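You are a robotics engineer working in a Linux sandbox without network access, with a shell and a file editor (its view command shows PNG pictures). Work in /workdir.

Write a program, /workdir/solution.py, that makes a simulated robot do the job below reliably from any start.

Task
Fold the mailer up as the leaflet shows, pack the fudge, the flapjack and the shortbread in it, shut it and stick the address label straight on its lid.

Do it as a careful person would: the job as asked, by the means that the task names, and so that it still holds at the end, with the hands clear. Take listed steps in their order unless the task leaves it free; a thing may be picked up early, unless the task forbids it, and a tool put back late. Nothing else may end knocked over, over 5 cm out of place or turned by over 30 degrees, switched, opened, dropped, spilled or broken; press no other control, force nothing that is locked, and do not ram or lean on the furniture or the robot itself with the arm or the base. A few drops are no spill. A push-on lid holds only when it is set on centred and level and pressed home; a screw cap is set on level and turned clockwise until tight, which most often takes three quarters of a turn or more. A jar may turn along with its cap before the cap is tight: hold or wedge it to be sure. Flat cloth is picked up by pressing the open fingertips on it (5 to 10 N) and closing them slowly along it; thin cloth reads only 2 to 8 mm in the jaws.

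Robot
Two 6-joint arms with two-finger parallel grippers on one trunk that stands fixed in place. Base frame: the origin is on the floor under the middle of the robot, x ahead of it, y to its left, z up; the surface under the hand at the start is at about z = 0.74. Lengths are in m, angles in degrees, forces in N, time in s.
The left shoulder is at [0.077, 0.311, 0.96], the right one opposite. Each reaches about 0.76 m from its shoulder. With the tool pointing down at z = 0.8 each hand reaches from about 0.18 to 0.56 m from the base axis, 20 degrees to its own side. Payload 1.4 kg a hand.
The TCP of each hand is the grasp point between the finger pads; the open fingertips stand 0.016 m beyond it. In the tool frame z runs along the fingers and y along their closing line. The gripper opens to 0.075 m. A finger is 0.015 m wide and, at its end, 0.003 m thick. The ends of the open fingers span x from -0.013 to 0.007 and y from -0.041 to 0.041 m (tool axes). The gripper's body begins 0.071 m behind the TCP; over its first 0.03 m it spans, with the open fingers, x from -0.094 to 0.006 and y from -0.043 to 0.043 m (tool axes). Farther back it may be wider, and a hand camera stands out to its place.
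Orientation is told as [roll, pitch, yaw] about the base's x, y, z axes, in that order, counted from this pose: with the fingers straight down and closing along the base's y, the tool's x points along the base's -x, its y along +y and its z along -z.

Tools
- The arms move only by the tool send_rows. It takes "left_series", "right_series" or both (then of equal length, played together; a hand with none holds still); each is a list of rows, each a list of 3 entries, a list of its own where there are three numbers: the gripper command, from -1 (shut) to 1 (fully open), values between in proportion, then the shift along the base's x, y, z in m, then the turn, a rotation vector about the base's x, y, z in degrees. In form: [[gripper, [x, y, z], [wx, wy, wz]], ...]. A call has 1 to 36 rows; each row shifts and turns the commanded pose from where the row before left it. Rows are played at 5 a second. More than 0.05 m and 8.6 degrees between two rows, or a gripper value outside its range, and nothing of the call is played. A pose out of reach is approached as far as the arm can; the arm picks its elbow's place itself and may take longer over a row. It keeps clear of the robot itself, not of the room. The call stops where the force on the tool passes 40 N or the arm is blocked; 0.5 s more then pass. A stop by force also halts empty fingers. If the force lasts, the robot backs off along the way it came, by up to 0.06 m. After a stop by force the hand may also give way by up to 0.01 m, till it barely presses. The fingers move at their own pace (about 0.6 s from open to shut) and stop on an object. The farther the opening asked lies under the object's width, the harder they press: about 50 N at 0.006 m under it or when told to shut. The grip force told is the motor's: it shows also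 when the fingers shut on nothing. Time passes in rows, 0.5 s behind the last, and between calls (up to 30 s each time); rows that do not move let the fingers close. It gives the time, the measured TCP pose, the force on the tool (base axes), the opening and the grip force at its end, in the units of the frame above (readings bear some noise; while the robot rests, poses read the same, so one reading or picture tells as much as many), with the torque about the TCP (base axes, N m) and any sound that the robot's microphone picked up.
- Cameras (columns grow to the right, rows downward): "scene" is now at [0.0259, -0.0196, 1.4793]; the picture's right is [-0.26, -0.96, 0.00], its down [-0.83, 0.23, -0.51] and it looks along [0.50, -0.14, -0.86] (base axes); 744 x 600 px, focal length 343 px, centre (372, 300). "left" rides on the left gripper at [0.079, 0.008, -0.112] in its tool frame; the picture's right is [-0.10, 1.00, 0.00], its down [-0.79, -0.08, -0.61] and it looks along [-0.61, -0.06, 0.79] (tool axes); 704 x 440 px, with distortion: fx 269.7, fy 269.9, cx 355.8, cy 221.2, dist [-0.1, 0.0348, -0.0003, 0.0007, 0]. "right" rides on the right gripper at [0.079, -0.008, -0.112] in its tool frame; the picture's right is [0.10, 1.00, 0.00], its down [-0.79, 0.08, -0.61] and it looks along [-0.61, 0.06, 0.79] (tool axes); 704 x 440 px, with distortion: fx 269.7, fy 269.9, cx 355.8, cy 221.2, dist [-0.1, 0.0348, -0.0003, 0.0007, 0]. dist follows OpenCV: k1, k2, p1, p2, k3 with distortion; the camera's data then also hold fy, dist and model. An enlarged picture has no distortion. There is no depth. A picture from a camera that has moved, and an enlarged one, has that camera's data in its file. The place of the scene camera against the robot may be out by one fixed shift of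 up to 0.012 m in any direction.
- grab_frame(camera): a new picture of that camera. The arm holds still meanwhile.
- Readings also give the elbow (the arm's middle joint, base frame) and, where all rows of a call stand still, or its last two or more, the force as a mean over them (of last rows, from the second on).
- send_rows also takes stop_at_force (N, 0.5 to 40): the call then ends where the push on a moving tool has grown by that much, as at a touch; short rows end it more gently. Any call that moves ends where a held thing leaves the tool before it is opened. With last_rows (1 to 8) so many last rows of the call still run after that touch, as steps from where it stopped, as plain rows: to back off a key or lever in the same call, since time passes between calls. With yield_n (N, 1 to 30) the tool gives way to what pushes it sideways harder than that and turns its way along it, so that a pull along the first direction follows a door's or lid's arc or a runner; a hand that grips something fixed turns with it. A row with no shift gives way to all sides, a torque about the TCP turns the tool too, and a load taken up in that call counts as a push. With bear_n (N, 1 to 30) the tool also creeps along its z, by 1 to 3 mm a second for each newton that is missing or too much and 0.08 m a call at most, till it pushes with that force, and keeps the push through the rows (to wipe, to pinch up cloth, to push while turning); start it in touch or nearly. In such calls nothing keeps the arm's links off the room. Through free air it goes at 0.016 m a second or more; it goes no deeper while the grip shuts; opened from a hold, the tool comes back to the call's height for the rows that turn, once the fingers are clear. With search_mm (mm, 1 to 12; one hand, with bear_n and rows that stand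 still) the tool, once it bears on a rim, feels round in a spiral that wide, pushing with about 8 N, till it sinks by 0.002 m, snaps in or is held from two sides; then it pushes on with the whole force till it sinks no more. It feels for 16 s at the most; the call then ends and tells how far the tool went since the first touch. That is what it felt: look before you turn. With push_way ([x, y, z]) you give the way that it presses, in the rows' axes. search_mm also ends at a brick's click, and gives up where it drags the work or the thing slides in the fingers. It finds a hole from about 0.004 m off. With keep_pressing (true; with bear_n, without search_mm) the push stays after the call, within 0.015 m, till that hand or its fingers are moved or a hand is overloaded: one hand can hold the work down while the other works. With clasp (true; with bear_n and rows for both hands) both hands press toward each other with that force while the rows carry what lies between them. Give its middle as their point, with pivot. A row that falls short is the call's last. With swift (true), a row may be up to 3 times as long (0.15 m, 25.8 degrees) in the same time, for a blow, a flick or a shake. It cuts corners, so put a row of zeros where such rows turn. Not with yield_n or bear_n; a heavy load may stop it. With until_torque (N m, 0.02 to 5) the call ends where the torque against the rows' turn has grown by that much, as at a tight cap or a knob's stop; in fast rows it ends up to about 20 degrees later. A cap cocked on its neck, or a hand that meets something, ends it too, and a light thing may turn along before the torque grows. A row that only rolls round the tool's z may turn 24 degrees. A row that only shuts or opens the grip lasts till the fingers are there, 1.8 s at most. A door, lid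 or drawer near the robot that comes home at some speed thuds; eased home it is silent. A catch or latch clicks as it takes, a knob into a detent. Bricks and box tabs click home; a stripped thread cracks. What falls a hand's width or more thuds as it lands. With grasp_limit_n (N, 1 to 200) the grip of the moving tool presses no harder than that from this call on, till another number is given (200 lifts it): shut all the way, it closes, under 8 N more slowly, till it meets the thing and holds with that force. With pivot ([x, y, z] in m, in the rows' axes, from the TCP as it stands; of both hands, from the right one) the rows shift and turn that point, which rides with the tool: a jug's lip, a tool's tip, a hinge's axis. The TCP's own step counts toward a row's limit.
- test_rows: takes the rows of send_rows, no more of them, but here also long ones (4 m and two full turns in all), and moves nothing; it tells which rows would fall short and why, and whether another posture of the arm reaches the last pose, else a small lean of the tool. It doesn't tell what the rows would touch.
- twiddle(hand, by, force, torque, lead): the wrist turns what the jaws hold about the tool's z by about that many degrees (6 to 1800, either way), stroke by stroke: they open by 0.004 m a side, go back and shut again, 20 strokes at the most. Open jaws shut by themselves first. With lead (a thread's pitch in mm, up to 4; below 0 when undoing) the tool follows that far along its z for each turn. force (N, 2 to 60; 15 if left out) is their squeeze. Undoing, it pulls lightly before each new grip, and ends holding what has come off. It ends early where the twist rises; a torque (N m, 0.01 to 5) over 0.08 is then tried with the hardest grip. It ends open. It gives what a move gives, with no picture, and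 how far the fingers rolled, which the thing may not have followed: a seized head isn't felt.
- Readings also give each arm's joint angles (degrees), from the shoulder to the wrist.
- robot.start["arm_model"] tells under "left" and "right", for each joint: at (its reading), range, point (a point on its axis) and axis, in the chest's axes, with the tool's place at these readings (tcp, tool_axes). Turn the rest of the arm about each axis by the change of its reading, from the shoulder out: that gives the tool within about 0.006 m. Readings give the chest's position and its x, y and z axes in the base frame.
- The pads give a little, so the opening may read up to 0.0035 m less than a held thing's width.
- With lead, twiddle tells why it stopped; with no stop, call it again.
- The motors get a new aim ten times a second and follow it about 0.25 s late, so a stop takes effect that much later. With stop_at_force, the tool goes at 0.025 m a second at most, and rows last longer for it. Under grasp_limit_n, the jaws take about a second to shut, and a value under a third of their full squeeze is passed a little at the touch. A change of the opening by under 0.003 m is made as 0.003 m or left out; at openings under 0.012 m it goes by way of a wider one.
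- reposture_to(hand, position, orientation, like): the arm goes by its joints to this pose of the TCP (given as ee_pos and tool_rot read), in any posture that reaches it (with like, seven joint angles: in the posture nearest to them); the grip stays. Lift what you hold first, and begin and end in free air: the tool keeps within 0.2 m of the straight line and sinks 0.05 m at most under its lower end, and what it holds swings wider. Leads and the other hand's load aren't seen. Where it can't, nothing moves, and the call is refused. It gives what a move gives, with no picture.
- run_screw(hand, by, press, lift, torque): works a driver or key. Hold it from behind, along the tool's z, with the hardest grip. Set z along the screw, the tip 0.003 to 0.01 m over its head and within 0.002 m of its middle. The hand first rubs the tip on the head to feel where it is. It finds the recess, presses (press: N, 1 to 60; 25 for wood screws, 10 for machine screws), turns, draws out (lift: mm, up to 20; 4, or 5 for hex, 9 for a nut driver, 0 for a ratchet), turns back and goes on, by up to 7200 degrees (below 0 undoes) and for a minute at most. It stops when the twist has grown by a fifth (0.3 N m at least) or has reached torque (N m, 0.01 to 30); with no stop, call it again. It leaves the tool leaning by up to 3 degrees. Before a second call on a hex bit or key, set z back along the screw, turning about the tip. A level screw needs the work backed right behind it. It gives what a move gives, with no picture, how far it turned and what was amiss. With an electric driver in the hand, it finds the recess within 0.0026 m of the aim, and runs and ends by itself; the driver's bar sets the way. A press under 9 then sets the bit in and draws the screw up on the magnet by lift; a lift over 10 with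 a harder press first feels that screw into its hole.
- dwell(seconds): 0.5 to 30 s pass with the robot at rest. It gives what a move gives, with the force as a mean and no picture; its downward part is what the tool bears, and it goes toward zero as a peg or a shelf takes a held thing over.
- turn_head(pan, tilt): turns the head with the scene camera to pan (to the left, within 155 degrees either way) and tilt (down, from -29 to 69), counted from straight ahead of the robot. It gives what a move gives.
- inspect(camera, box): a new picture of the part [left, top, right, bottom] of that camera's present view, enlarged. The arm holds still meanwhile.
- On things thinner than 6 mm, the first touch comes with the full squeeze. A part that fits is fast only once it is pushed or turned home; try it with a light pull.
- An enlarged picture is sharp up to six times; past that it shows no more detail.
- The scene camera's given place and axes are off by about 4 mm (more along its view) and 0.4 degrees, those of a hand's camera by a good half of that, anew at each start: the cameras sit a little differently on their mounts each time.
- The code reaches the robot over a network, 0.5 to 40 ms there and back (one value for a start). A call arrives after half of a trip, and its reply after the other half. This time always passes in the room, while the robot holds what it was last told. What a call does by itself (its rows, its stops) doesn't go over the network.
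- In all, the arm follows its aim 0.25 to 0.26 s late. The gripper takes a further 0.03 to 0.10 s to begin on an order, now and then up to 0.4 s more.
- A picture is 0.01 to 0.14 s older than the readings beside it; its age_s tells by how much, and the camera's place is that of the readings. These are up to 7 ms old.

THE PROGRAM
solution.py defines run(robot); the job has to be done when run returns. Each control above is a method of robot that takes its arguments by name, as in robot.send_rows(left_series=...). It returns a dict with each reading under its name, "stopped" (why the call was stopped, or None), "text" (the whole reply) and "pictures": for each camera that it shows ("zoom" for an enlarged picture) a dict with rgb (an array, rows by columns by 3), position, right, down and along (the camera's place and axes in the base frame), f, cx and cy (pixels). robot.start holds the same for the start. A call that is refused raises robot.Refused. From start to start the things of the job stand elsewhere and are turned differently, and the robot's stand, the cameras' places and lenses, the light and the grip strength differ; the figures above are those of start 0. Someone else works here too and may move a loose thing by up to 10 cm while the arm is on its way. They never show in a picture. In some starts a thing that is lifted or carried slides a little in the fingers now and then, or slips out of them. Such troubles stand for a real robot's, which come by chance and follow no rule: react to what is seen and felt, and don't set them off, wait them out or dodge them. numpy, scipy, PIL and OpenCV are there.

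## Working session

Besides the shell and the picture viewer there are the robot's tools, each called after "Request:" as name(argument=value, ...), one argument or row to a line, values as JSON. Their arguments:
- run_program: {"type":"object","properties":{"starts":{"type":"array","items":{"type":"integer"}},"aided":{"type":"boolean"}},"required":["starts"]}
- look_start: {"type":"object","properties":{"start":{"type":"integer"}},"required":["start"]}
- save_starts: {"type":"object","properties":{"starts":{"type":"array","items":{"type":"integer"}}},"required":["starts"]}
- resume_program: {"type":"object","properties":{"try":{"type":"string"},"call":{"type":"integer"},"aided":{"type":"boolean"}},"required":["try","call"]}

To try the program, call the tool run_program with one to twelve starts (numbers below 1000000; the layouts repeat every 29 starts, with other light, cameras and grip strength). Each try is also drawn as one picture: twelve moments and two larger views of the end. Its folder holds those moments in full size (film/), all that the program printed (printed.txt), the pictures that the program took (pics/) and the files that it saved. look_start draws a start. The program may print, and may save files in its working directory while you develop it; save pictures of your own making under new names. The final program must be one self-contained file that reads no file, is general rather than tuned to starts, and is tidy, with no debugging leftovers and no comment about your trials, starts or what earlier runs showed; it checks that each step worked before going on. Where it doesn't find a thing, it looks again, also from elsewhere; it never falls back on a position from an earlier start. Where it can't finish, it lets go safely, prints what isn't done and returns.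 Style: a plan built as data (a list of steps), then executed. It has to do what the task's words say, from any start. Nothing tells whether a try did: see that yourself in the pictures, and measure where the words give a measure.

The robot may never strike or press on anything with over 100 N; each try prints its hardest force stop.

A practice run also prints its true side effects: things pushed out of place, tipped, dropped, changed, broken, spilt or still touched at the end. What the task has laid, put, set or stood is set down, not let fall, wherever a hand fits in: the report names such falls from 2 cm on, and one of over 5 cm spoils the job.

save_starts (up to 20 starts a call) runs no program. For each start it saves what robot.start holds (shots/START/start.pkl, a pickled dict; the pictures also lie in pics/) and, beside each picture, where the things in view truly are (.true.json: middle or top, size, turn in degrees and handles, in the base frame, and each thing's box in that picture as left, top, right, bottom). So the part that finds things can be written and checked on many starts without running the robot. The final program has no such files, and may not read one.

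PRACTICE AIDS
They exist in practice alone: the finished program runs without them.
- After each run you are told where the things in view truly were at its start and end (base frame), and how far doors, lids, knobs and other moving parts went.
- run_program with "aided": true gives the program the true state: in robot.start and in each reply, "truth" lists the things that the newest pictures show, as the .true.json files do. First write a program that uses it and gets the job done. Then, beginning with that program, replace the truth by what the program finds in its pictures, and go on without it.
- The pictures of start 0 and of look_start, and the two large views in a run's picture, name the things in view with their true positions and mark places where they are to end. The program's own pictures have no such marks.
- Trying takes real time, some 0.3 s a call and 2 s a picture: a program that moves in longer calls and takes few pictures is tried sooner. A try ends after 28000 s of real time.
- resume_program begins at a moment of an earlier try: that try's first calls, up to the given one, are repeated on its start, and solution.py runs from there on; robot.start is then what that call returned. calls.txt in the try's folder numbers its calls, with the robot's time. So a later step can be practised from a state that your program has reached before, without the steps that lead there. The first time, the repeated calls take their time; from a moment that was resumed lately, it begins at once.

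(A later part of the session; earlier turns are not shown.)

```bash
cd /workdir; cat src/a_arm.py src/c_rig.py
```

```text
"""Folds a roll-end mailer, packs three sweets in it, shuts it and labels it.

Lengths are in mm, angles in degrees, forces in N. The mailer's own frame has its origin under the
middle of its base, X to the right, Y toward the lid and Z up.
"""
import copy
from collections import namedtuple

import cv2
import numpy as np
from scipy.spatial.transform import Rotation

X, Y, Z = np.eye(3)
SIDE = {'left': -1, 'right': 1}
OTHER = {'left': 'right', 'right': 'left'}


class Trouble(Exception):
    """A step did not work."""


def V(*values):
    return np.array(values, float)


def sin(degrees):
    return np.sin(np.radians(degrees))


def cos(degrees):
    return np.cos(np.radians(degrees))


def atan(y, x):
    return np.degrees(np.arctan2(y, x))


def norm(v):
    return float(np.linalg.norm(v))


def unit(v):
    return np.asarray(v, float) / norm(v)


def cross(a, b):
    return V(a[1] * b[2] - a[2] * b[1], a[2] * b[0] - a[0] * b[2], a[0] * b[1] - a[1] * b[0])


def spin(axis, degrees):
    k = np.array([[0, -axis[2], axis[1]], [axis[2], 0, -axis[0]], [-axis[1], axis[0], 0]])
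    return np.eye(3) + sin(degrees) * k + (1 - cos(degrees)) * k @ k


def Rw(vector):
    return Rotation.from_rotvec(vector, degrees=True).as_matrix()


def wof(R):
    return Rotation.from_matrix(R).as_rotvec(degrees=True)


def axes(z, x):
    """Tool axes with the fingers along z and the hand's camera toward x."""
    z = unit(z)
    x = unit(x - z * (x @ z))
    return np.c_[x, cross(z, x), z]


# ---------------------------------------------------------------- the arms
UPPER_ARM, FOREARM, WRIST, HAND, HAND_OFFSET = 264, 252.2, 73.9, 166.1, 44.7
JOINT_RANGE = np.array([[-148, 173], [-88, 118], [2, 175], [-88, 88], [2, 178], [-118, 118]])
SERVO = V(80, 80, 80, 20, 10, 10) * 1e3 * np.pi / 180      # N mm for each degree of lag
GEARS = V(40, 40, 40, 2.5, 2.5, 2.5) * 1e3                 # N mm for each degree that the motors do not read
TIP = V(-2, 0, 16)
OPEN = 75


def arm_shape(hand, p, R):
    """Joint angles, spare reach, and a point and an axis for each joint, with the TCP at p."""
    s, z = SIDE[hand], R[:, 2]
    root, knuckle = V(60, -300 * s, 960), p - z * HAND - R[:, 0] * HAND_OFFSET
    pan = atan(knuckle[1] - root[1], knuckle[0] - root[0])
    ahead, left = V(cos(pan), sin(pan), 0), V(-sin(pan), cos(pan), 0)
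    u = unit(z - left * (z @ left))
    shoulder, wrist = root + 20 * ahead, knuckle - u * WRIST
    r, height = (wrist - shoulder) @ ahead, wrist[2] - shoulder[2]
    spare = UPPER_ARM + FOREARM - np.hypot(r, height)
    span = min(np.hypot(r, height), UPPER_ARM + FOREARM - 1e-3)
    rise = atan(height, r) + np.degrees(np.arccos(np.clip((UPPER_ARM ** 2 + span ** 2 - FOREARM ** 2) / (2 * UPPER_ARM * span), -1, 1)))
    elbow = shoulder + UPPER_ARM * (ahead * cos(rise) + Z * sin(rise))
    dip = atan(elbow[2] - wrist[2], (wrist - elbow) @ ahead)
    k = cross(u, left)
    joints = V(s * pan, 90 - rise, 13.8 + rise + dip, atan(-u[2], u @ ahead) - dip - 13.76,
               90 - s * np.degrees(np.arcsin(np.clip(z @ left, -1, 1))), s * atan(R[:, 0] @ cross(k, z), -R[:, 0] @ k))
    return joints, spare, np.array([root, shoulder, elbow, wrist, knuckle, knuckle]), np.array([Z, left, left, left, k, z])


def jacobian(hand, p, R, point):
    """Shift of the point and turn of the tool for a degree of each joint."""
    _, _, points, directions = arm_shape(hand, p, R)
    return np.r_[np.cross(directions, point - points).T * np.pi / 180, directions.T]


def bent(hand, p, R, change):
    """The pose after each joint has turned by so many degrees."""
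    _, _, points, directions = arm_shape(hand, p, R)
    for point, direction, angle in reversed(list(zip(points, directions, change))):
        turn = spin(direction, angle)
        p, R = point + turn @ (p - point), turn @ R
    return p, R


class Aim(namedtuple('Aim', 'point R width at force', defaults=(0, TIP, np.zeros(3)))):
    """The tool's point `at` is to lie at `point`, with axes R and that opening, and to push with `force`."""

    def tcp(self):
        return self.point - self.R @ self.at

    def about(self, at):
        return self._replace(point=self.tcp() + self.R @ at, at=at)

    def moved(self, by, **changes):
        return self._replace(point=self.point + by, **changes)

    def toward(self, other, u):
        start = self.about(other.at)
        return Aim(start.point + u * (other.point - start.point), Rw(u * wof(other.R @ self.R.T)) @ self.R,
                   self.width + u * (other.width - self.width), other.at, self.force + u * (other.force - self.force))


class Arm:
    """Keeps apart where a hand truly is, what its motors read and what they are told."""

    def __init__(self, hand, reading):
        self.hand = hand
        self.offsets, self.mount, self.trim = np.zeros(6), np.zeros(6), np.zeros(6)
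        self.aim = Aim(np.zeros(3), np.eye(3), reading[hand + '_gripper_width'] * 1e3)
        self.take(reading)
        self.restart()

    def take(self, reading):
        turn = Rotation.from_euler('xyz', reading[self.hand + '_tool_rot'], degrees=True).as_matrix()
        self.read = np.array(reading[self.hand + '_ee_pos']) * 1e3, turn @ np.diag([-1., 1, -1])
        self.width = reading[self.hand + '_gripper_width'] * 1e3
        self.force = np.array(reading[self.hand + '_force'])

    def restart(self):
        self.told, self.trim = self.read, np.zeros(6)
        self.aim = self.aim._replace(force=np.zeros(3))
        self.aim = self.now()

    def torques(self, aim):
        return jacobian(self.hand, aim.tcp(), aim.R, aim.point)[:3].T @ aim.force * 180 / np.pi

    def now(self, at=None):
        """Where the hand truly is."""
        at = self.aim.at if at is None else at
        load = self.torques(self.aim) / GEARS if self.aim.force.any() else 0
        p, R = bent(self.hand, *self.read, self.offsets - load)
        return self.aim._replace(point=p + R @ at, R=R, at=at)

    def order(self, aim):
        """The pose to tell the motors, so that the hand truly meets the aim and pushes as it says."""
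        return bent(self.hand, aim.tcp(), aim.R, self.trim - self.offsets + self.torques(aim) * (1 / SERVO + 1 / GEARS))

    def miss(self):
        now = self.now()
        return np.r_[self.aim.point - now.point, wof(self.aim.R @ now.R.T)]

    def retrim(self):
        J = jacobian(self.hand, self.aim.tcp(), self.aim.R, self.aim.point) * V(1, 1, 1, 3, 3, 3)[:, None]
        self.trim = np.clip(self.trim + .8 * np.linalg.solve(J.T @ J + .2 * np.eye(6), J.T @ (self.miss() * V(1, 1, 1, 3, 3, 3))), -4, 4)


class Frame:
    """A level frame on the table."""

    def __init__(self, x, y, yaw, **_):
        self.origin, self.R = V(x, y, TABLE), spin(Z, yaw)

    def out(self, aim):
        return aim._replace(point=self.origin + self.R @ aim.point, R=self.R @ aim.R, force=self.R @ aim.force)

    def into(self, aim):
        return aim._replace(point=(aim.point - self.origin) @ self.R, R=self.R.T @ aim.R, force=aim.force @ self.R)


ROOM = Frame(0, 0, -90)
# Hand poses for calibration: distance ahead, distance aside, height, lean aside, lean ahead, roll.
LOOKOUTS = ((410, 110, 145, 40, 10, 235), (340, 155, 125, 35, -20, 215), (420, 130, 130, -10, -10, 190),
            (385, 185, 130, 40, 10, 100), (310, 150, 145, 10, -25, 65))


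class Rig:
    """Moves the hands and keeps track of the mailer."""

    def __init__(self, robot):
        self.robot = robot
        self.arm = {hand: Arm(hand, robot.start) for hand in SIDE}
        self.box, self.overview, self.scene_shift = None, None, np.zeros(6)

    @property
    def frame(self):
        return Frame(**self.box)

    def aim(self, hand):
        return self.frame.into(self.arm[hand].aim)

    def now(self, hand, at=None):
        return self.frame.into(self.arm[hand].now(at))

    def take(self, reply):
        for arm in self.arm.values():
            arm.take(reply)
        return reply

    def move(self, paths, frame=None, step=35, turn=7, rest=0, **options):
        """Leads each hand through its aims, both in time with each other; step and turn are the most for one row."""
        frame = frame or self.frame
        aims = {hand: [self.arm[hand].aim] for hand in paths}
        for k in range(max(map(len, paths.values()))):
            legs = {hand: (aims[hand][-1], frame.out(path[min(k, len(path) - 1)])) for hand, path in paths.items()}
            count = int(np.ceil(max(max(norm(b.point - a.about(b.at).point) / step, norm(wof(b.R @ a.R.T)) / turn, .1) for a, b in legs.values())))
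            for hand, (a, b) in legs.items():
                aims[hand] += [a.toward(b, (j + 1) / count) for j in range(count)]
        told, rows = {hand: self.arm[hand].told for hand in paths}, []
        for now in list(zip(*aims.values()))[1:] + [[path[-1] for path in aims.values()]] * rest:
            now = dict(zip(aims, now))
            goal = {hand: self.arm[hand].order(aim) for hand, aim in now.items()}
            steps = {hand: (goal[hand][0] - told[hand][0], wof(goal[hand][1] @ told[hand][1].T)) for hand in now}
            parts = int(max(max(norm(shift) / 49, norm(swing) / 8.5) for shift, swing in steps.values())) + 1
            row = {hand: [float(np.clip(now[hand].width / OPEN * 2 - 1, -1, 1)), (shift / parts / 1e3).tolist(), (swing / parts).tolist()]
                   for hand, (shift, swing) in steps.items()}
            rows += [row] * parts
            told = goal
        for k in range(0, len(rows), 36):
            reply = self.take(self.robot.send_rows(**{hand + '_series': [row[hand] for row in rows[k:k + 36]] for hand in paths}, **options))
            if reply['stopped'] or 'out of reach' in reply['text']:
                for hand, arm in self.arm.items():
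                    arm.aim = aims[hand][-1] if hand in aims else arm.aim
                    arm.restart()
                raise Trouble('the arm was stopped: %s' % (reply['stopped'] or 'out of reach'))
        for hand in paths:
            self.arm[hand].told, self.arm[hand].aim = told[hand], aims[hand][-1]

    def settle(self, *hands, within=1.5):
        """Takes out what the hands hang short of their aims."""
        for _ in range(3):
            off = [hand for hand in hands if norm(self.arm[hand].miss() * V(1, 1, 1, 2, 2, 2)) > within]
            if not off:
                return
            for hand in off:
                self.arm[hand].retrim()
            self.move({hand: [ROOM.into(self.arm[hand].aim)] for hand in off}, ROOM, rest=1)

    def park(self, *hands):
        hands = hands or SIDE
        for hand in hands:
            self.arm[hand].trim = np.zeros(6)
        self.move({hand: [Aim(V(SIDE[hand] * 360, 290, 210), axes(-Z, V(SIDE[hand], -1, 0)))] for hand in hands}, ROOM)

    # ------------------------------------------------------------ looking
    def scene(self):
        self.overview = self.robot.grab_frame(camera='scene')['pictures']['scene']
        view = View(self.overview)
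        view.move(self.scene_shift)
        return view

    def zoom(self, centre, radius):
        """An enlarged scene picture round that place of the base frame."""
        wide = View(self.overview)
        u, v = wide.project(centre)
        half = min(wide.f[0] * radius / ((centre - wide.eye) @ wide.R[2]), 290)
        u, v = np.clip(u, half * 1.24, wide.rgb.shape[1] - half * 1.24), np.clip(v, half, wide.rgb.shape[0] - half)
        view = View(self.robot.inspect(camera='scene', box=[int(u - half * 1.24), int(v - half), int(u + half * 1.24), int(v + half)])['pictures']['zoom'])
        view.move(self.scene_shift)
        return view

    def hand_view(self, hand, corrected=True):
        view, arm = View(self.robot.grab_frame(camera=hand)['pictures'][hand]), self.arm[hand]
        if corrected:
            (p, R), now = arm.read, arm.now(np.zeros(3))
            view.eye = now.point + now.R @ ((view.eye - p) @ R + arm.mount[:3])
            view.R = view.R @ R @ Rw(arm.mount[3:]).T @ now.R.T
        return view

    def find_blank(self, **slack):
        box = search_blank(self.scene())
        view = self.zoom(Frame(**box).out(Aim(V(0, 80, 0), np.eye(3))).point, 290)
        box, shift, share, _ = fit(view, box, dict(x=20, y=20, yaw=4, **slack), (12, 8, 5, 3, 1.5, 1.2))
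        if share < .45:
            raise Trouble('the flat mailer is not to be seen')
        self.box, self.scene_shift = box, self.scene_shift + shift

    def look(self, **slack):
        """Brings the mailer's place and the named crease angles up to date from the scene camera."""
        view = self.zoom(self.frame.origin + self.frame.R @ V(0, 60, 40), 250)
        self.box, _, share, doubt = fit(view, self.box, dict(x=10, y=10, yaw=3, **slack), (12, 8, 5, 3, 1.5, 1.2))
        return share

    def calibrate(self):
        """Learns each joint's reading error, and where the cameras sit, from hand pictures of the flat mailer."""
        weights, lines, values = V(1, 1, 1, 5, 5, 5), [], []
        centre = V(self.box['x'], self.box['y'], TABLE)
        for ahead, aside, height, lean, pitch, roll in LOOKOUTS:
            self.move({hand: [Aim(V(s * aside - .7 * self.box['y'], ahead, height),
                                  spin(Y, s * lean) @ spin(X, -pitch) @ axes(-Z, V(s * sin(roll), cos(roll), 0)), at=np.zeros(3))]
                       for hand, s in SIDE.items()}, ROOM, rest=1)
            for k, hand in enumerate(SIDE):
                view, (p, R) = self.hand_view(hand, False), self.arm[hand].read
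                _, shift, share, doubt = fit(view, self.box, dict(ex=10, ey=10, ez=8, wx=4, wy=4, wz=4), (24, 16, 10, 10, 6, 6, 3, 3, 1.5, 1.2))
                if share > .42 and max(doubt.values()) < 2.5:
                    line = np.zeros((6, 27))
                    line[:, 12 * k:12 * k + 12] = np.c_[jacobian(hand, p, R, view.eye), np.kron(np.eye(2), R)]
                    line[:, 24:] = -np.c_[np.r_[X, 0, 0, 0], np.r_[Y, 0, 0, 0], np.r_[cross(Z, view.eye - centre) * np.pi / 180, Z]]
                    lines.append(line * weights[:, None])
                    values.append(shift * weights)
        A, b = np.array(lines), np.array(values)
        spread = np.r_[np.tile([.6, .6, .6, 3, 3, 3, 2.5, 2.5, 2.5, .25, .25, .25], 2), 10, 10, .4]
        if min(A[:, 0, 0].astype(bool).sum(), A[:, 0, 12].astype(bool).sum()) < 4:
            raise Trouble('the hand cameras did not see the mailer')
        x = np.linalg.solve(np.einsum('nij,nik->jk', A, A) + np.diag(spread ** -2.), np.einsum('nij,ni->j', A, b))
        if np.sqrt(np.mean((A @ x - b) ** 2)) > 1.6:
            raise Trouble('the hand pictures do not agree')
        for k, arm in enumerate(self.arm.values()):
            arm.offsets, arm.mount = x[12 * k:12 * k + 6], x[12 * k + 6:12 * k + 12]
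            arm.aim = arm.now()
        eye = View(self.overview).eye + self.scene_shift[:3]
        self.scene_shift += np.r_[V(*x[24:26], 0) + cross(Z, eye - centre) * np.radians(x[26]), 0, 0, x[26]]
        self.box.update(x=self.box['x'] + x[24], y=self.box['y'] + x[25], yaw=self.box['yaw'] + x[26])
```

```bash
cd /workdir; cat src/b_vis.py src/d_job.py src/dev.py mk e.py
```

```text
# ---------------------------------------------------------------- the mailer's shape
CARD = 3.0
TABLE = 740.0


def mirrored(half):
    return half + [(-x, y) for x, y in reversed(half)]


def blank_panels():
    """name: (parent, hinge point, direction from the hinge outward, outline), all as the blank lies flat."""
    notch = [(10 * cos(a), -130 + 10 * sin(a)) for a in (0, 30, 60, 80)]
    corner = [(62.3 + 20 * cos(a), 292 + 20 * sin(a)) for a in (0, 30, 60, 90)]
    panels = {
        'base': (None, (0, 0), (0, 1), mirrored([(98.3, -61.3), (98.3, 61.3)])),
        'front': ('base', (0, -61.3), (0, -1), mirrored([(95, -61.3), (95, -130)] + notch)),
        'back': ('base', (0, 61.3), (0, 1), mirrored([(95, 61.3), (95, 131)])),
        'lid': ('back', (0, 131), (0, 1), mirrored([(86.8, 131), (86.8, 249.4)])),
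        'flap': ('lid', (0, 249.4), (0, 1), mirrored([(82.3, 249.4)] + corner)),
    }
    ear = [(95, 128.5), (130.6, 124.5), (152.9, 112), (152.9, 67), (149.4, 63.5), (95, 63.5)]
    wing = [(86.8, 242.5), (146.8, 221), (146.8, 183.5), (134, 165), (121.6, 149.3), (106.7, 138), (94.3, 134), (86.8, 134)]
    for side, s in (('R', 1), ('L', -1)):
        for name, parent, x, outline in (
                ('fear', 'front', 95, [(u, -v) for u, v in ear]), ('bear', 'back', 95, ear), ('wing', 'lid', 86.8, wing),
                ('outer', 'base', 98.3, [(98.3, -62.5), (167.3, -62.5), (167.3, 62.5), (98.3, 62.5)]),
                ('top', 'outer' + side, 167.3, [(167.3, -61), (174.2, -61), (174.2, 61), (167.3, 61)]),
                ('inner', 'top' + side, 174.2, [(174.2, -58.8), (241.5, -55.8), (241.5, 55.8), (174.2, 58.8)])):
            panels[name + side] = (parent, (s * x, 0), (s, 0), [(s * u, v) for u, v in outline])
    return panels


PANELS = blank_panels()
NAMES = list(PANELS)
SLOTS = [[(sx * x, sy * y) for x, y in ((89.4, 19.6), (94.3, 19.6), (94.3, 44.9), (89.4, 44.9))] for sx in (1, -1) for sy in (1, -1)]


def panel_masks():
    masks = np.zeros((len(NAMES), 700, 700), np.uint8)
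    for mask, name in zip(masks, NAMES):
        cv2.fillPoly(mask, [np.int32((np.array(PANELS[name][3]) + 350) * 16)], 1, shift=4)
    return masks


MASKS = panel_masks()


def edge_samples(step=7.0):
    """Points on the cut edges and creases: panel, place on the flat blank, outward normal, and the crease's child panel (-1: cut)."""
    rows = []
    for k, name in enumerate(NAMES):
        for hole, outline in enumerate([PANELS[name][3]] + (SLOTS if name == 'base' else [])):
            outline = np.array(outline, float)
            sense = np.sign(cv2.contourArea(np.float32(outline), True)) * (-1 if hole else 1)
            for a, b in zip(outline, np.roll(outline, -1, 0)):
                length = np.linalg.norm(b - a)
                normal = sense * V(b[1] - a[1], a[0] - b[0]) / length
                count = max(1, round(length / step))
                for u in (np.arange(count) + .5) / count:
                    p = a + u * (b - a)
                    x, y = np.int32(np.round(p + normal * 1.5 + 350))
                    joined = [j for j in np.flatnonzero(MASKS[:, y, x]) if j != k and not hole
                              and (PANELS[NAMES[j]][0] == name or PANELS[name][0] == NAMES[j])]
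                    rows.append((k, *p, *normal, max(joined[0], k) if joined else -1))
    rows = np.array(rows)
    zero = np.zeros((len(rows), 1))
    return rows[:, 0].astype(int), np.c_[rows[:, 1:3], zero], np.c_[rows[:, 3:5], zero], rows[:, 5].astype(int)


EDGE_PANEL, EDGE_POINT, EDGE_NORMAL, EDGE_CREASE = edge_samples()


def place_panels(box):
    """Rotation and shift of every panel in the base frame, for a box given as x, y, yaw and crease angles."""
    Rs, ts = [spin(Z, box['yaw'])], [V(box['x'], box['y'], TABLE + CARD / 2)]
    for name in NAMES[1:]:
        parent, (hx, hy), (ox, oy), _ = PANELS[name]
        j, hinge, fold = NAMES.index(parent), V(hx, hy, 0), spin((oy, -ox, 0), box[name])
        Rs.append(Rs[j] @ fold)
        ts.append(ts[j] + Rs[j] @ (hinge - fold @ hinge))
    return np.array(Rs), np.array(ts)


def first_hit(Rs, ts, eye, rays):
    """Distance along each ray to the nearest panel, and that panel."""
    e = np.einsum('kji,kj->ki', Rs, eye - ts)[:, None]
    d = np.einsum('kji,nj->kni', Rs, rays)
    far = -e[..., 2] / np.where(abs(d[..., 2]) < 1e-6, 1e-6, d[..., 2])
    xy = np.clip(np.round(e[..., :2] + far[..., None] * d[..., :2] + 350), 0, 699).astype(int)
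    far[(far < 0) | (MASKS[np.arange(len(Rs))[:, None], xy[..., 1], xy[..., 0]] == 0)] = np.inf
    return far.min(0), far.argmin(0)


# ---------------------------------------------------------------- pictures
class View:
    """A picture with its camera; lengths in mm."""

    def __init__(self, pic):
        self.eye = np.array(pic['position']) * 1e3
        u, _, w = np.linalg.svd(np.array([pic['right'], pic['down'], pic['along']], float))
        self.R = u @ w
        self.f = V(pic['f'], pic.get('fy') or pic['f'])
        self.centre = V(pic['cx'], pic['cy']) - .5
        self.dist = pic['dist'] if pic.get('dist') is not None else [0] * 5
        self.rgb = np.asarray(pic['rgb'])
        c = np.log(cv2.GaussianBlur(np.float32(self.rgb), (0, 0), .7) + 6)
        self.light, self.warm = c @ np.float32([.35, .5, .15]), c[..., 0] - c[..., 2]

    def project(self, points, shift=np.zeros(6)):
        d = (points - self.eye - shift[:3]) @ (self.R @ Rw(shift[3:]).T).T
        z = np.maximum(d[..., 2], 1)
        x, y = np.clip(d[..., 0] / z, -5, 5), np.clip(d[..., 1] / z, -5, 5)
        k1, k2, p1, p2, k3 = self.dist
        r2 = x * x + y * y
        s = 1 + r2 * (k1 + r2 * (k2 + r2 * k3))
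        return np.stack([x * s + 2 * p1 * x * y + p2 * (r2 + 2 * x * x), y * s + p1 * (r2 + 2 * y * y) + 2 * p2 * x * y], -1) * self.f + self.centre

    def move(self, shift):
        self.eye, self.R = self.eye + shift[:3], self.R @ Rw(shift[3:]).T

    def inside(self, uv, margin=4):
        return (uv > margin).all(-1) & (uv < V(*self.rgb.shape[1::-1]) - margin - 1).all(-1)

    def sample(self, image, uv):
        uv = np.float32(uv).reshape(len(uv), -1, 2)
        return cv2.remap(image, uv[..., 0], uv[..., 1], cv2.INTER_LINEAR, borderMode=cv2.BORDER_REPLICATE)


def visible_edges(view, box):
    """The edge samples that the view can see: index, place on the panel, and what sort of mark each makes."""
    Rs, ts = place_panels(box)
    R, t = Rs[EDGE_PANEL], ts[EDGE_PANEL]
    p = np.einsum('nij,nj->ni', R, EDGE_POINT) + t
    out = np.einsum('nij,nj->ni', R, EDGE_NORMAL)
    ray = p - view.eye
    far = np.linalg.norm(ray, axis=1)
    ray /= far[:, None]
    across = np.cross(np.cross(R[:, :, 2], out), ray)
    across *= (np.sign((across * out).sum(1)) / np.linalg.norm(across, axis=1).clip(1e-6))[:, None]
    bend = np.array([0] + [abs(box[n]) for n in NAMES[1:]] + [999])[EDGE_CREASE]
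    front = np.sign(-(ray * R[:, :, 2]).sum(1))
    lift = np.where(bend == 999, np.sign((across * R[:, :, 2]).sum(1)), front) * CARD / 2
    inner_far, inner = first_hit(Rs, ts, view.eye, ray - across * (2 / far)[:, None])
    outer_far, _ = first_hit(Rs, ts, view.eye, ray + across * (4 / far)[:, None])
    good = (inner == EDGE_PANEL) & np.isfinite(inner_far) & (abs((ray * R[:, :, 2]).sum(1)) > .12) & view.inside(view.project(p))
    good &= (bend > 12) | (EDGE_CREASE == EDGE_PANEL)
    kind = np.where(bend <= 12, 2, np.isfinite(outer_far) * 1)
    return np.flatnonzero(good), (EDGE_POINT + lift[:, None] * Z)[good], across[good], kind[good]


def edge_evidence(view, uv, normal, kind, reach):
    """How much each place along each sample's normal looks like that sample's edge."""
    steps = np.arange(-reach - 8, reach + 9)
    along = np.c_[-normal[:, 1], normal[:, 0]]
    grid = uv[:, None, None] + steps[:, None] * normal[:, None, None] + V(-3, -1.5, 0, 1.5, 3)[:, None, None] * along[:, None, None]
    light, warm = (view.sample(image, grid).reshape(grid.shape[:3]).mean(1) for image in (view.light, view.warm))

    def mean(profile, a, b):
        return sum(profile[:, 8 + k:len(steps) - 8 + k] for k in range(a, b + 1)) / (b - a + 1)

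    def soft(x):
        return x * x / (1 + x * x)

    sharp = abs(mean(light, 1, 2) - mean(light, -2, -1) - .3 * (mean(light, 4, 5) - mean(light, -5, -4)))
    tint = mean(warm, 1, 4) - mean(warm, -4, -1)
    groove = np.minimum(mean(light, 5, 7), mean(light, -7, -5)) - mean(light, -1, 1)
    card = mean(warm, -6, -3)
    usual = np.median(card[:, reach][card[:, reach] > .25]) if (card[:, reach] > .25).any() else .5
    clear = (np.minimum(card, mean(warm, 5, 8)) > usual - .3) & (card < usual + .25)
    score = np.choose(kind[:, None], [.75 * soft(np.maximum(tint, 0) / .09) + .35 * soft(sharp / .08), .8 * soft(sharp / .07), .5 * soft(np.maximum(groove, 0) / .035)])
    raw = np.choose(kind[:, None], [np.maximum(tint, 0) / .09 + .5 * sharp / .08, sharp / .07, groove])
    peak = np.ones_like(score, bool)
    peak[:, 1:-1] = (raw[:, 1:-1] >= raw[:, :-2]) & (raw[:, 1:-1] >= raw[:, 2:])
    peak[:, [0, -1]] = False
    a, b, c = np.roll(raw, 1, 1), raw, np.roll(raw, -1, 1)
    place = steps[8:-8] + np.clip(.5 * (a - c) / np.minimum(a - 2 * b + c, -1e-9), -.5, .5)
    return score * clear * peak, place, clear[:, reach]


CAMERA = ('ex', 'ey', 'ez', 'wx', 'wy', 'wz')


def fit(view, box, slack, widths=(10, 6, 3, 1.5, 1.2)):
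    """Pulls the model onto the picture's edges. slack: how far each free number may be off. Gives the box, the camera's shift, the share of edges found and each number's doubt."""
    keys, sigma = list(slack), V(*slack.values())
    x = np.zeros(len(keys))

    def state(x):
        change = dict(zip(keys, x))
        return {k: v + change.get(k, 0) for k, v in box.items()}, V(*[change.get(k, 0) for k in CAMERA])

    def places(x, index, local):
        moved, shift = state(x)
        Rs, ts = place_panels(moved)
        return np.einsum('nij,nj->ni', Rs[EDGE_PANEL[index]], local) + ts[EDGE_PANEL[index]], shift

    for width in widths:
        moved, shift = state(x)
        seen = copy.copy(view)
        seen.move(shift)
        index, local, across, kind = visible_edges(seen, moved)
        if len(index) < 10:
            return moved, shift, 0., dict(slack)
        p, _ = places(x, index, local)
        uv = seen.project(p)
        tangent = seen.project(p + np.cross(across, p - seen.eye) / 300) - uv
        normal = np.c_[-tangent[:, 1], tangent[:, 0]] / np.linalg.norm(tangent, axis=1).clip(1e-9)[:, None]
        normal *= np.sign(((seen.project(p + across) - uv) * normal).sum(1))[:, None]
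        score, place, clear = edge_evidence(view, uv, normal, kind, int(3 * width) + 2)
        J = np.array([((view.project(*places(x + e * .1, index, local)) - uv) * normal).sum(1) / .1 for e in np.eye(len(x))]).T
        dx = np.zeros(len(x))
        for _ in range(8):
            w = score ** 2 * np.exp(-.5 * ((place - (J @ dx)[:, None]) / width) ** 2)
            total = w.sum(1)
            aim, trust = (w * place).sum(1) / (total + 1e-9), total / (total + .08)
            H = J.T @ (J * trust[:, None]) / (4 * width ** 2) + np.diag(sigma ** -2)
            dx = np.linalg.solve(H, J.T @ (trust * aim) / (4 * width ** 2) - x / sigma ** 2)
        x += dx
    return (*state(x), trust[clear].sum() / max(clear.sum(), 30), dict(zip(keys, np.sqrt(np.diag(np.linalg.inv(H))))))


def plan_view(view, image, height, step=4):
    """The picture as seen from straight above, at that height: the image, and the base-frame place of each cell."""
    places = np.stack(np.meshgrid(np.arange(60, 900, step), np.arange(-700, 700, step), [height], indexing='ij'), -1)[:, :, 0].astype(float)
    uv = view.project(places)
    return np.where(view.inside(uv, 0), view.sample(image, uv), 0), places


def search_blank(view):
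    """The place and turn at which the flat blank best covers the card-coloured part of the table."""
    warm, places = plan_view(view, view.warm, TABLE + CARD)
    wood = np.percentile(warm[(warm > .35) & (abs(places[..., 1]) < 450)], 70)
    card, table = (np.float32(np.exp(-((warm - level) / .12) ** 2)) for level in (wood - .27, wood))
    card, table = (cv2.copyMakeBorder(image, 90, 90, 90, 90, cv2.BORDER_CONSTANT) for image in (card, table))
    best = -np.inf, None
    for yaw in range(-141, -38, 3):
        shape = np.zeros((181, 181), np.float32)
        for *_, outline in PANELS.values():
            cv2.fillPoly(shape, [np.int32((np.array(outline) @ spin(Z, yaw)[:2, :2].T / 4 + 90)[:, ::-1] * 16)], 1, shift=4)
        rim = cv2.dilate(shape, np.ones((13, 13))) - shape
        score = cv2.matchTemplate(card - table, shape - 1.5 * rim, cv2.TM_CCORR)
        cell = np.unravel_index(score.argmax(), score.shape)
        if score[cell] > best[0]:
            best = score[cell], dict(dict.fromkeys(NAMES[1:], 0.), x=places[cell][0], y=places[cell][1], yaw=float(yaw))
    return best[1]


WORK_X = 368
FRONT = -61.3
WALL = 68.7


def finger(hand, width):
    """The tip of the finger that faces the lid, when the hand stands over the front wall with its camera outward."""
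    return V(-2, -SIDE[hand] * (width / 2 + 1.5), 16)


class Job(Rig):
    def survey(self):
        self.park()
        self.take(self.robot.turn_head(pan=0, tilt=60))
        self.find_blank(ez=10, wx=.4, wy=.4)
        self.calibrate()
        self.park()
        self.find_blank()

    def square_up(self, y=None):
        """Drags the flat mailer, under two fingertips, to where both hands reach it."""
        goal = dict(x=WORK_X, y=self.box['y'] if y is None else y, yaw=-90)
        hand = 'left' if self.box['y'] + goal['y'] > 0 else 'right'
        s = SIDE[hand]
        on = Aim(V(s * 40, max(-60, 300 - min(self.box['x'], WORK_X)), CARD), axes(-Z, s * X), OPEN)
        there = self.frame.into(Frame(**goal).out(on))
        drag = 5 * unit(there.point - on.point) * min(1, norm(there.point - on.point) / 10)
        self.move({hand: [on.moved(70 * Z), on.moved(15 * Z)]})
        self.move({hand: [on, on._replace(force=-7 * Z), on._replace(force=-14 * Z)]}, step=10, rest=1)
        self.move({hand: [on._replace(force=drag - 14 * Z), there._replace(force=drag - 14 * Z)]}, step=12, turn=3, rest=1)
        self.move({hand: [there._replace(force=-14 * Z), there._replace(force=-7 * Z), there, there.moved(15 * Z), there.moved(80 * Z)]})
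        self.park(hand)
        self.find_blank()

    def raise_front(self, hand='right'):
        """Pinches the front wall from its crease to its edge and tips it up, stroke by stroke."""
        s = SIDE[hand]
        upright = axes(-Z, s * X)

        def pinch(tilt, width, press=12, jaws=None):
            return Aim(V(s * 50, FRONT + 2.3, CARD), spin(X, -tilt) @ upright, width if jaws is None else jaws, finger(hand, width), -press * Z)

        self.move({hand: [pinch(-2, OPEN, 0).moved(70 * Z), pinch(-2, OPEN, 0).moved(14 * Z)]})
        self.settle(hand)
        self.move({hand: [pinch(-2, OPEN, 0), pinch(-2, OPEN, 7), pinch(-2, OPEN)]}, step=7, rest=1)
        angle = 0
        for _ in range(2):
            self.move({hand: [pinch(-2, WALL * cos(angle) + 1, jaws=0)]}, rest=4, grasp_limit_n=9)
            self.peek(hand)
            span = self.arm[hand].width
            self.arm[hand].aim = self.arm[hand].aim._replace(width=0)
            self.move({hand: [pinch(50, span, jaws=0)]}, turn=5, rest=1)
            self.peek(hand)
            self.move({hand: [pinch(35, span, jaws=0), pinch(35, OPEN), pinch(35, OPEN), pinch(-2, OPEN)]})
            self.peek(hand)
            angle += 29
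        self.move({hand: [pinch(0, w) for w in np.linspace(OPEN, CARD, 10)]}, rest=3, grasp_limit_n=25)
        self.peek(hand)
        self.move({hand: [pinch(0, CARD, 3, 0), pinch(20, CARD, 3, 0)]}, turn=5, rest=1)
        self.peek(hand)
        self.move({hand: [pinch(0, CARD, 3, 0), pinch(0, CARD, 0, 30), pinch(0, CARD, 0, 30), pinch(0, CARD, 0, 30).moved(100 * Z)]})
        self.park(hand)
        self.box['front'] = 88.
        self.look(front=20, fearL=5, fearR=5)


import json, pickle, base64, traceback, time
np.set_printoptions(precision=1, suppress=True, linewidth=220)
LOG = open('log.txt', 'a')
def log(*a): print(*a, file=LOG, flush=True)
TN={'front':'front wall','back':'back wall','lid':'lid','flap':'tuck flap'}
for S_,s_ in(('R','right'),('L','left')):
    for a_,b_ in(('fear','front ear'),('bear','back ear'),('wing','lid wing'),('outer','outer wall'),('top','wall top'),('inner','inner wall')): TN[a_+S_]=s_+' '+b_
TR={'mailer '+v:k for k,v in TN.items()}
class Spy:
    def __init__(s, robot, n=0): s.r, s.n, s.start, s.Refused, s.T, s.last, s.said = robot, n, robot.start, robot.Refused, {}, None, ''
    def __getattr__(s, name):
        def call(**k):
            r = s.last = getattr(s.r, name)(**k); s.n += 1
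            s.seen = r.get('truth') or []
            for x in s.seen: s.T[x['name']] = x
            if 'clock' in r: s.clock = r['clock']
            return r
        return call
    def truth(s):
        o = []
        for x in s.seen:
            if x['name'] == 'mailer': o.append('M(%d %d %d|%g t%g)' % (*(np.array(x['centre']) * 1e3 - [0, 0, 741]).round(), x['yaw'], x['tilt']))
            elif 'now' in x and abs(x['now']) > 1.5: o.append('%s=%.0f' % (TR.get(x['name'], x['name']), x['now']))
        return ' '.join(o)
def brief(b): return '(%.1f %.1f|%.1f) ' % (b['x'], b['y'], b['yaw']) + ' '.join('%s=%.0f' % (k, b[k]) for k in NAMES[1:] if abs(b[k]) > 1.5)
_fit = fit
def fit(view, box, slack, *a, **k):
    r = _fit(view, box, slack, *a, **k)
    if 'ex' not in slack: log('   fit', brief(r[0]), 'q%.2f' % r[2], ' '.join('%s~%.1f' % kv for kv in r[3].items() if kv[1] > 1.5))
    return r
class Dev(Job):
    quiet = False
    def move(s, paths, *a, **k):
        import sys
        f = sys._getframe(1); s.robot.r.tag = tag = '%s:%d' % (f.f_code.co_name, f.f_lineno)
        try: return Job.move(s, paths, *a, **k)
        finally:
            r = s.robot.last; M = s.frame.R if s.box else np.eye(3)
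            extra = [l[:160] for l in r['text'].split('\n') if l and not l.startswith(('left_', 'right_', 'chest', 'head', 'clock', 'left joints', 'right joints'))]
            o = []
            for h in paths:
                a = s.arm[h]; m = -a.miss()
                o.append(f"{h[0]} {m[:3] @ M}{m[3:] @ M} F{(a.force @ M).round().astype(int)} w{a.width:.1f}/{r[h + '_grasp_force']:.0f}")
                if LAG: o.append('lag%s' % np.round(arm_shape(h, *a.told)[0] - arm_shape(h, *a.read)[0], 2).tolist() + str(arm_shape(h, *a.read)[0].round().astype(int)))
            if tag.split(':')[0] not in ('park', 'calibrate') or extra or LAG: log(s.robot.n, '%.0fs' % r['clock'], tag, *o, *extra, s.robot.truth())
    def zoom(s, *a):
        v = Job.zoom(s, *a); log(s.robot.n, '  zoom', s.robot.truth()); return v
    def peek(s, cam='scene'):
        if cam == 'scene': s.zoom(s.frame.origin + s.frame.R @ V(0, 40, 40), 200)
        else: s.robot.grab_frame(camera=cam); log(s.robot.n, '  peek', s.robot.truth())
    def calibrate(s):
        Job.calibrate(s)
        log('cal', *[(a.offsets, a.mount) for a in s.arm.values()], s.scene_shift, brief(s.box))
    def save(s, name):
        d = {k: v for k, v in s.__dict__.items() if k not in ('robot', 'arm', 'overview')}
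        d['arm'] = {h: dict(a.__dict__, aim=tuple(a.aim)) for h, a in s.arm.items()}
        d['overview'] = {k: v for k, v in s.overview.items() if k != 'rgb'}
        pickle.dump((s.robot.n, d), open('state_%s.pkl' % name, 'wb')); log('== saved', name, 'at call', s.robot.n, '%.0fs' % s.robot.clock)
    def load(s, blob):
        s.robot.n, d = pickle.loads(base64.b64decode(blob))
        for h, a in d.pop('arm').items(): s.arm[h].__dict__.update(a, aim=Aim(*a['aim']))
        s.__dict__.update(d); s.overview['rgb'] = np.zeros((600, 744, 3), np.uint8)
LAG = False
def run(robot):
    g = DEV(Spy(robot))
    try:
        if STATE: g.load(STATE)
        main(g)
    except Exception:
        log(traceback.format_exc()[-900:]); print(traceback.format_exc()[-200:])
DEV = Dev
#!/usr/bin/env python3
"""mk [RUN STATE]: builds the development solution.py, optionally from a saved state"""
import sys,glob,base64,pickle
st=None
if len(sys.argv)>2:
    d=glob.glob(f'/workdir/runs/{sys.argv[1]}*/state_{sys.argv[2]}.pkl')[0]; b=open(d,'rb').read(); st=base64.b64encode(b).decode(); print('resume',d.split('/')[3],pickle.loads(b)[0])
open('/workdir/solution.py','w').write(''.join(open('/workdir/'+f).read() for f in('src/a_arm.py','src/b_vis.py','src/c_rig.py','src/d_job.py','src/dev.py','e.py'))+'\nSTATE=%r\n'%st)
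def main(g):
    g.box.update(front=54.); h='right'; up=axes(-Z,X)
    def u(a): return V(0,-cos(a),sin(a))
    def grip(a,w,d=40,x=55): return Aim(V(x,FRONT,1.5)+d*u(a),spin(X,90-a)@up,w)
    def wait(t):
        g.take(g.robot.dwell(seconds=t)); log(g.robot.n,'dwell',t,g.robot.truth())
    g.move({h:[grip(70,40).moved(100*Z),grip(60,40,80),grip(60,40)]}); g.move({h:[grip(60,0)]},rest=1,grasp_limit_n=50)
    b=60
    for a,t in((130,3),(130,10),(130,30)):
        g.move({h:[grip(c,0) for c in np.linspace(b,a,5)]},rest=1)
        wait(t); b=88
        g.move({h:[grip(c,0) for c in np.linspace(a,b,3)]},rest=1); g.move({h:[grip(b,60)]},rest=2); wait(1); g.move({h:[grip(b,0)]},rest=1)
    def fork(a,f,d=16,F=0,w=None):
        gp=d*sin(a-f)+3*cos(a-f)+1 if w is None else w
        return Aim(V(55,FRONT,1.5)+(WALL-d)*u(a)+1.5*u(a-90),spin(X,90-f)@up,gp,V(-2,gp/2,16),-F*Z)
    g.move({h:[grip(b,30),grip(b,30,52.7)]},rest=1); g.move({h:[grip(b,0,52.7)]},rest=1)
    g.move({h:[grip(c,0,52.7) for c in np.linspace(b,130,4)]},rest=1)
    g.move({h:[fork(130,130,F=6,w=0)]},rest=1)
    g.move({h:[fork(135,128,F=7,w=14),fork(142,122,F=7,w=14),fork(150,115,F=7,w=14)]},rest=1); g.peek(h)
    g.move({h:[fork(158,105,F=8),fork(168,95,F=8)]},rest=1); g.peek(h); wait(3)
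    g.move({h:[fork(a,90,F=f,w=30) for a,f in((160,5),(145,3),(130,1),(115,0),(100,0),(85,0),(70,0))]},rest=1); wait(2)
    g.move({h:[g.aim(h).moved(60*Z)]}); wait(10)
```

```bash
cd /workdir; cat mock.py geo.py vt.py lay.py mont.py; ls runs; ls start0 start0/pics
```

```text
"""mock.py [y0 ...]: dry run of solution.py without vision; prints limits that are near"""
import sys,pickle,json,os
os.makedirs('/tmp/mock',exist_ok=True); os.chdir('/tmp/mock')
exec(compile(open('/workdir/solution.py').read(),'solution.py','exec')); exec(open('/workdir/geo.py').read())
class Mock:
    class Refused(Exception): pass
    def __init__(s):
        s.start=pickle.load(open('/workdir/shots/0/start.pkl','rb')); s.st=dict(s.start); s.st['clock']=0; s.w={'left':75,'right':75}; s.seen={}
        s.P={h:Arm(h,s.st).read for h in SIDE}
    def send_rows(s,left_series=None,right_series=None,**k):
        W={h:x for h,x in(('left',left_series),('right',right_series)) if x}; w=s.seen.setdefault(s.tag,{})
        def low(k,v,lim):
            if v<lim: w[k]=min(w.get(k,1e9),round(v))
        n=len(next(iter(W.values()))); s.st['clock']+=.5+.2*n
        for i in range(n):
            for h,rows in W.items():
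                g,d,r=rows[i]; p,R=s.P[h]; p=p+np.array(d)*1e3; R=Rw(r)@R; s.P[h]=p,R; s.w[h]=wd=(g+1)*37.5
                j,m,_,_=arm_shape(h,p,R); low(h[0]+' reach',m,12); low(h[0]+' plate',plate(h,p,R,wd),8); low(h[0]+' table',table(h,p,R,wd),8)
                for q in range(6): low(h[0]+' j%d'%(q+1),min(j[q]-JOINT_RANGE[q,0],JOINT_RANGE[q,1]-j[q]),7)
            low('gap',gap((*s.P['left'],s.w['left']),(*s.P['right'],s.w['right'])),18)
        for h in W: s.st[h+'_gripper_width']=max(s.w[h],2)/1e3
        s.st['text']=''; return dict(s.st)
    def dwell(s,**k): return dict(s.st)
    turn_head=dwell
class Dry(Dev):
    def move(s,paths,*a,**k):
        f=sys._getframe(1); s.robot.r.tag='%s:%d'%(f.f_code.co_name,f.f_lineno); Job.move(s,paths,*a,**k)
        for h,a in s.arm.items(): a.read=bent(h,a.aim.tcp(),a.aim.R,a.torques(a.aim)/GEARS)
    def look(s,*a,**k): return 1
    def peek(s,*a): pass
    def save(s,*a): pass
    def survey(s): s.park(); s.box=dict(dict.fromkeys(NAMES[1:],0.),x=WORK_X+10,y=Y0,yaw=-88)
    def find_blank(s): s.box.update(x=WORK_X,yaw=-90)
if os.path.exists('/workdir/dry.py'): exec(open('/workdir/dry.py').read())
for Y0 in [float(a) for a in sys.argv[1:]] or [-60]:
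    m=Mock(); g=Dry(Spy(m)); g.survey(); main(g); print('y0',Y0,'%.0fs'%m.st['clock'])
    for k,w in m.seen.items():
        if w: print('  ',k,w)
# collision spheres for dry runs (needs a_arm loaded)
SP=np.load('/workdir/spheres.npy'); SP=np.r_[SP[6:7],SP[9:],[[0,x,y,-84,15] for x in(-82,-57,-32,-7) for y in(-26,0,26)],[[0,10,0,-125,6],[0,35,0,-122,6],[0,58,0,-120,6],[0,85,0,-116,16]]]
SP=np.r_[np.c_[SP,np.zeros(len(SP))],[[0,x,s*y,z,r,s] for s in(-1,1) for x,y,z,r in((-2,1,11,5),(-6,4,-10,8),(-16,4,-12,7),(-6,8,-35,11),(-30,8,-38,11),(-6,14,-62,12),(-30,14,-62,12),(-55,14,-62,12),(-80,14,-66,12),(-8,20,-78,12),(-80,20,-78,12))]]; LK=SP[:,0].astype(int)
def spheres(h,p,R,w=0):
    _,_,P,A=arm_shape(h,p,R); b,sh,e,wr,c,_=P; l=A[1]; k=A[4]; u=unit(c-wr); fa=unit(wr-e)
    O=np.array([p,c,wr]); M=np.array([R,np.c_[k,l,u],np.c_[cross(fa,l),l,fa]])
    return O[LK]+np.einsum('nij,nj->ni',M[LK],SP[:,1:4]+Y*SP[:,5:6]*w/2)
def gap(PL,PR):
    a,b=spheres('left',*PL),spheres('right',*PR); return (np.linalg.norm(a[:,None]-b[None],axis=-1)-SP[:,4][:,None]-SP[:,4]).min()
def plate(h,p,R,w=0):
    a=spheres(h,p,R,w); d=np.c_[a[:,0]-154,a[:,2]-859]
    return (np.linalg.norm(np.maximum(d,0),axis=1)+np.minimum(d.max(1),0)-SP[:,4]-10)[LK<2].min()
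def table(h,p,R,w=0):
    a=spheres(h,p,R,w); return (a[:,2]-740-SP[:,4])[(SP[:,3]<-30)|(LK>0)].min()
def margins(h,p,R,w=0):
    j,m,_,_=arm_shape(h,p,R); return m,np.minimum(j-JOINT_RANGE[:,0],JOINT_RANGE[:,1]-j).min(),plate(h,p,R,w),table(h,p,R,w)
import sys,json,glob,copy,os,time,pickle
os.chdir('/workdir')
for f in('a_arm','b_vis'): exec(open(f'src/{f}.py').read())
from rect import load
TN={'front':'front wall','back':'back wall','lid':'lid','flap':'tuck flap'}
for S,s in(('R','right'),('L','left')):
    for a,b in(('fear','front ear'),('bear','back ear'),('wing','lid wing'),('outer','outer wall'),('top','wall top'),('inner','inner wall')): TN[a+S]=s+' '+b
def rot(r): return Rotation.from_euler('xyz',r,degrees=True).as_matrix()@np.diag([-1.,1,-1])
def tbox(truth):
    T={x['name']:x for x in truth}; m=T['mailer']
    return dict(x=m['centre'][0]*1e3,y=m['centre'][1]*1e3,yaw=m['yaw'],**{n:T.get('mailer '+TN[n],{}).get('now',0) for n in NAMES[1:]})
def draw(view,box,shift=np.zeros(6),k=1.):
    v=copy.copy(view); v.move(shift); im=cv2.resize(view.rgb,None,fx=k,fy=k,interpolation=cv2.INTER_CUBIC)
    index,local,across,kind=visible_edges(v,box); Rs,ts=place_panels(box)
    uv=v.project(np.einsum('nij,nj->ni',Rs[EDGE_PANEL[index]],local)+ts[EDGE_PANEL[index]])
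    for q,c in zip(uv,kind): cv2.circle(im,tuple(np.int32(((q+.5)*k-.5)*16)),16,[(255,0,0),(0,255,0),(0,0,255)][c],-1,cv2.LINE_AA,4)
    return im
def sheet(ims,cols,out='pics/m.png'):
    h=max(i.shape[0] for i in ims); w=max(i.shape[1] for i in ims); W=np.zeros((h*-(-len(ims)//cols),w*cols,3),np.uint8)
    for k,i in enumerate(ims): W[k//cols*h:k//cols*h+i.shape[0],k%cols*w:k%cols*w+i.shape[1]]=i
    cv2.imwrite(out,W[...,::-1])
np.set_printoptions(precision=2,suppress=True,linewidth=200)
import json,numpy as np
def things(n):
    T={}
    for c in('scene','left','right'):
        for x in json.load(open(f'/workdir/shots/{n}/pics/000_{c}.true.json'))['things']: T[x['name']]=x
    return T
def rectp(c,yaw,sx,sy):
    a=np.radians(yaw); e=np.array([[np.cos(a),np.sin(a)],[-np.sin(a),np.cos(a)]]); u=np.linspace(-.5,.5,41)
    P=np.array([(x*sx,y*sy) for x in u for y in u]); return np.array(c)+P@e
def obst(n):
    T=things(n); f=T['flapjack']; l=T['address label']; a=np.radians(l['yaw'])
    return rectp(np.array(f['centre'][:2])*1e3,f['yaw'],120,260),rectp(np.array(l['centre'][:2])*1e3+38*np.array([-np.sin(a),np.cos(a)]),l['yaw'],120,118),T
if __name__=='__main__':
  for n in range(20):
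    B,F,T=obst(n); o=[]
    for x0 in(345,368):
        b=B[abs(B[:,0]-x0)<66]; f=F[abs(F[:,0]-x0)<66]
        o.append((round(f[:,1].max()+245) if len(f) else None,round(b[:,1].min()-245) if len(b) else None))
    print(n,[int(v*1e3) for v in T['mailer']['centre'][:2]],T['mailer']['yaw'],o,'feeder ymax %d xmin %d, board ymin %d'%(F[:,1].max(),F[:,0].min(),B[:,1].min()))
import sys
from PIL import Image, ImageDraw
def mont(files,out,cols=3,w=600):
    ims=[Image.open(f).convert('RGB') for f in files]
    h=max(int(i.height*w/i.width) for i in ims)
    rows=(len(ims)+cols-1)//cols
    W=Image.new('RGB',(cols*w,rows*h))
    for k,i in enumerate(ims):
        i=i.resize((w,int(i.height*w/i.width)),Image.LANCZOS); ImageDraw.Draw(i).text((3,3),files[k].split('/')[-1][:-4],fill=(255,255,0))
        W.paste(i,((k%cols)*w,(k//cols)*h))
    W.save(out)
if __name__=='__main__':
    import os
    if os.path.exists('pics/m.png'): os.remove('pics/m.png')
    mont(sys.argv[3:],'pics/m.png',int(sys.argv[1]),int(sys.argv[2]))
002_start0
003_start17
004_start0
005_start18
006_start18
007_start18
008_start18
009_start7
010_start6
011_start19
012_start19
013_start14
013_start19
014_start0
015_start19
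016_start11
017_start11
018_start11
018_start19
018_start8
019_start11
019_start19
019_start8
020_start11
021_start19
021_start4
022_start11
023_start11
024_start11
025_start11
start0:
pics

start0/pics:
000_left.json
000_left.png
000_right.json
000_right.png
000_scene.json
000_scene.png
```

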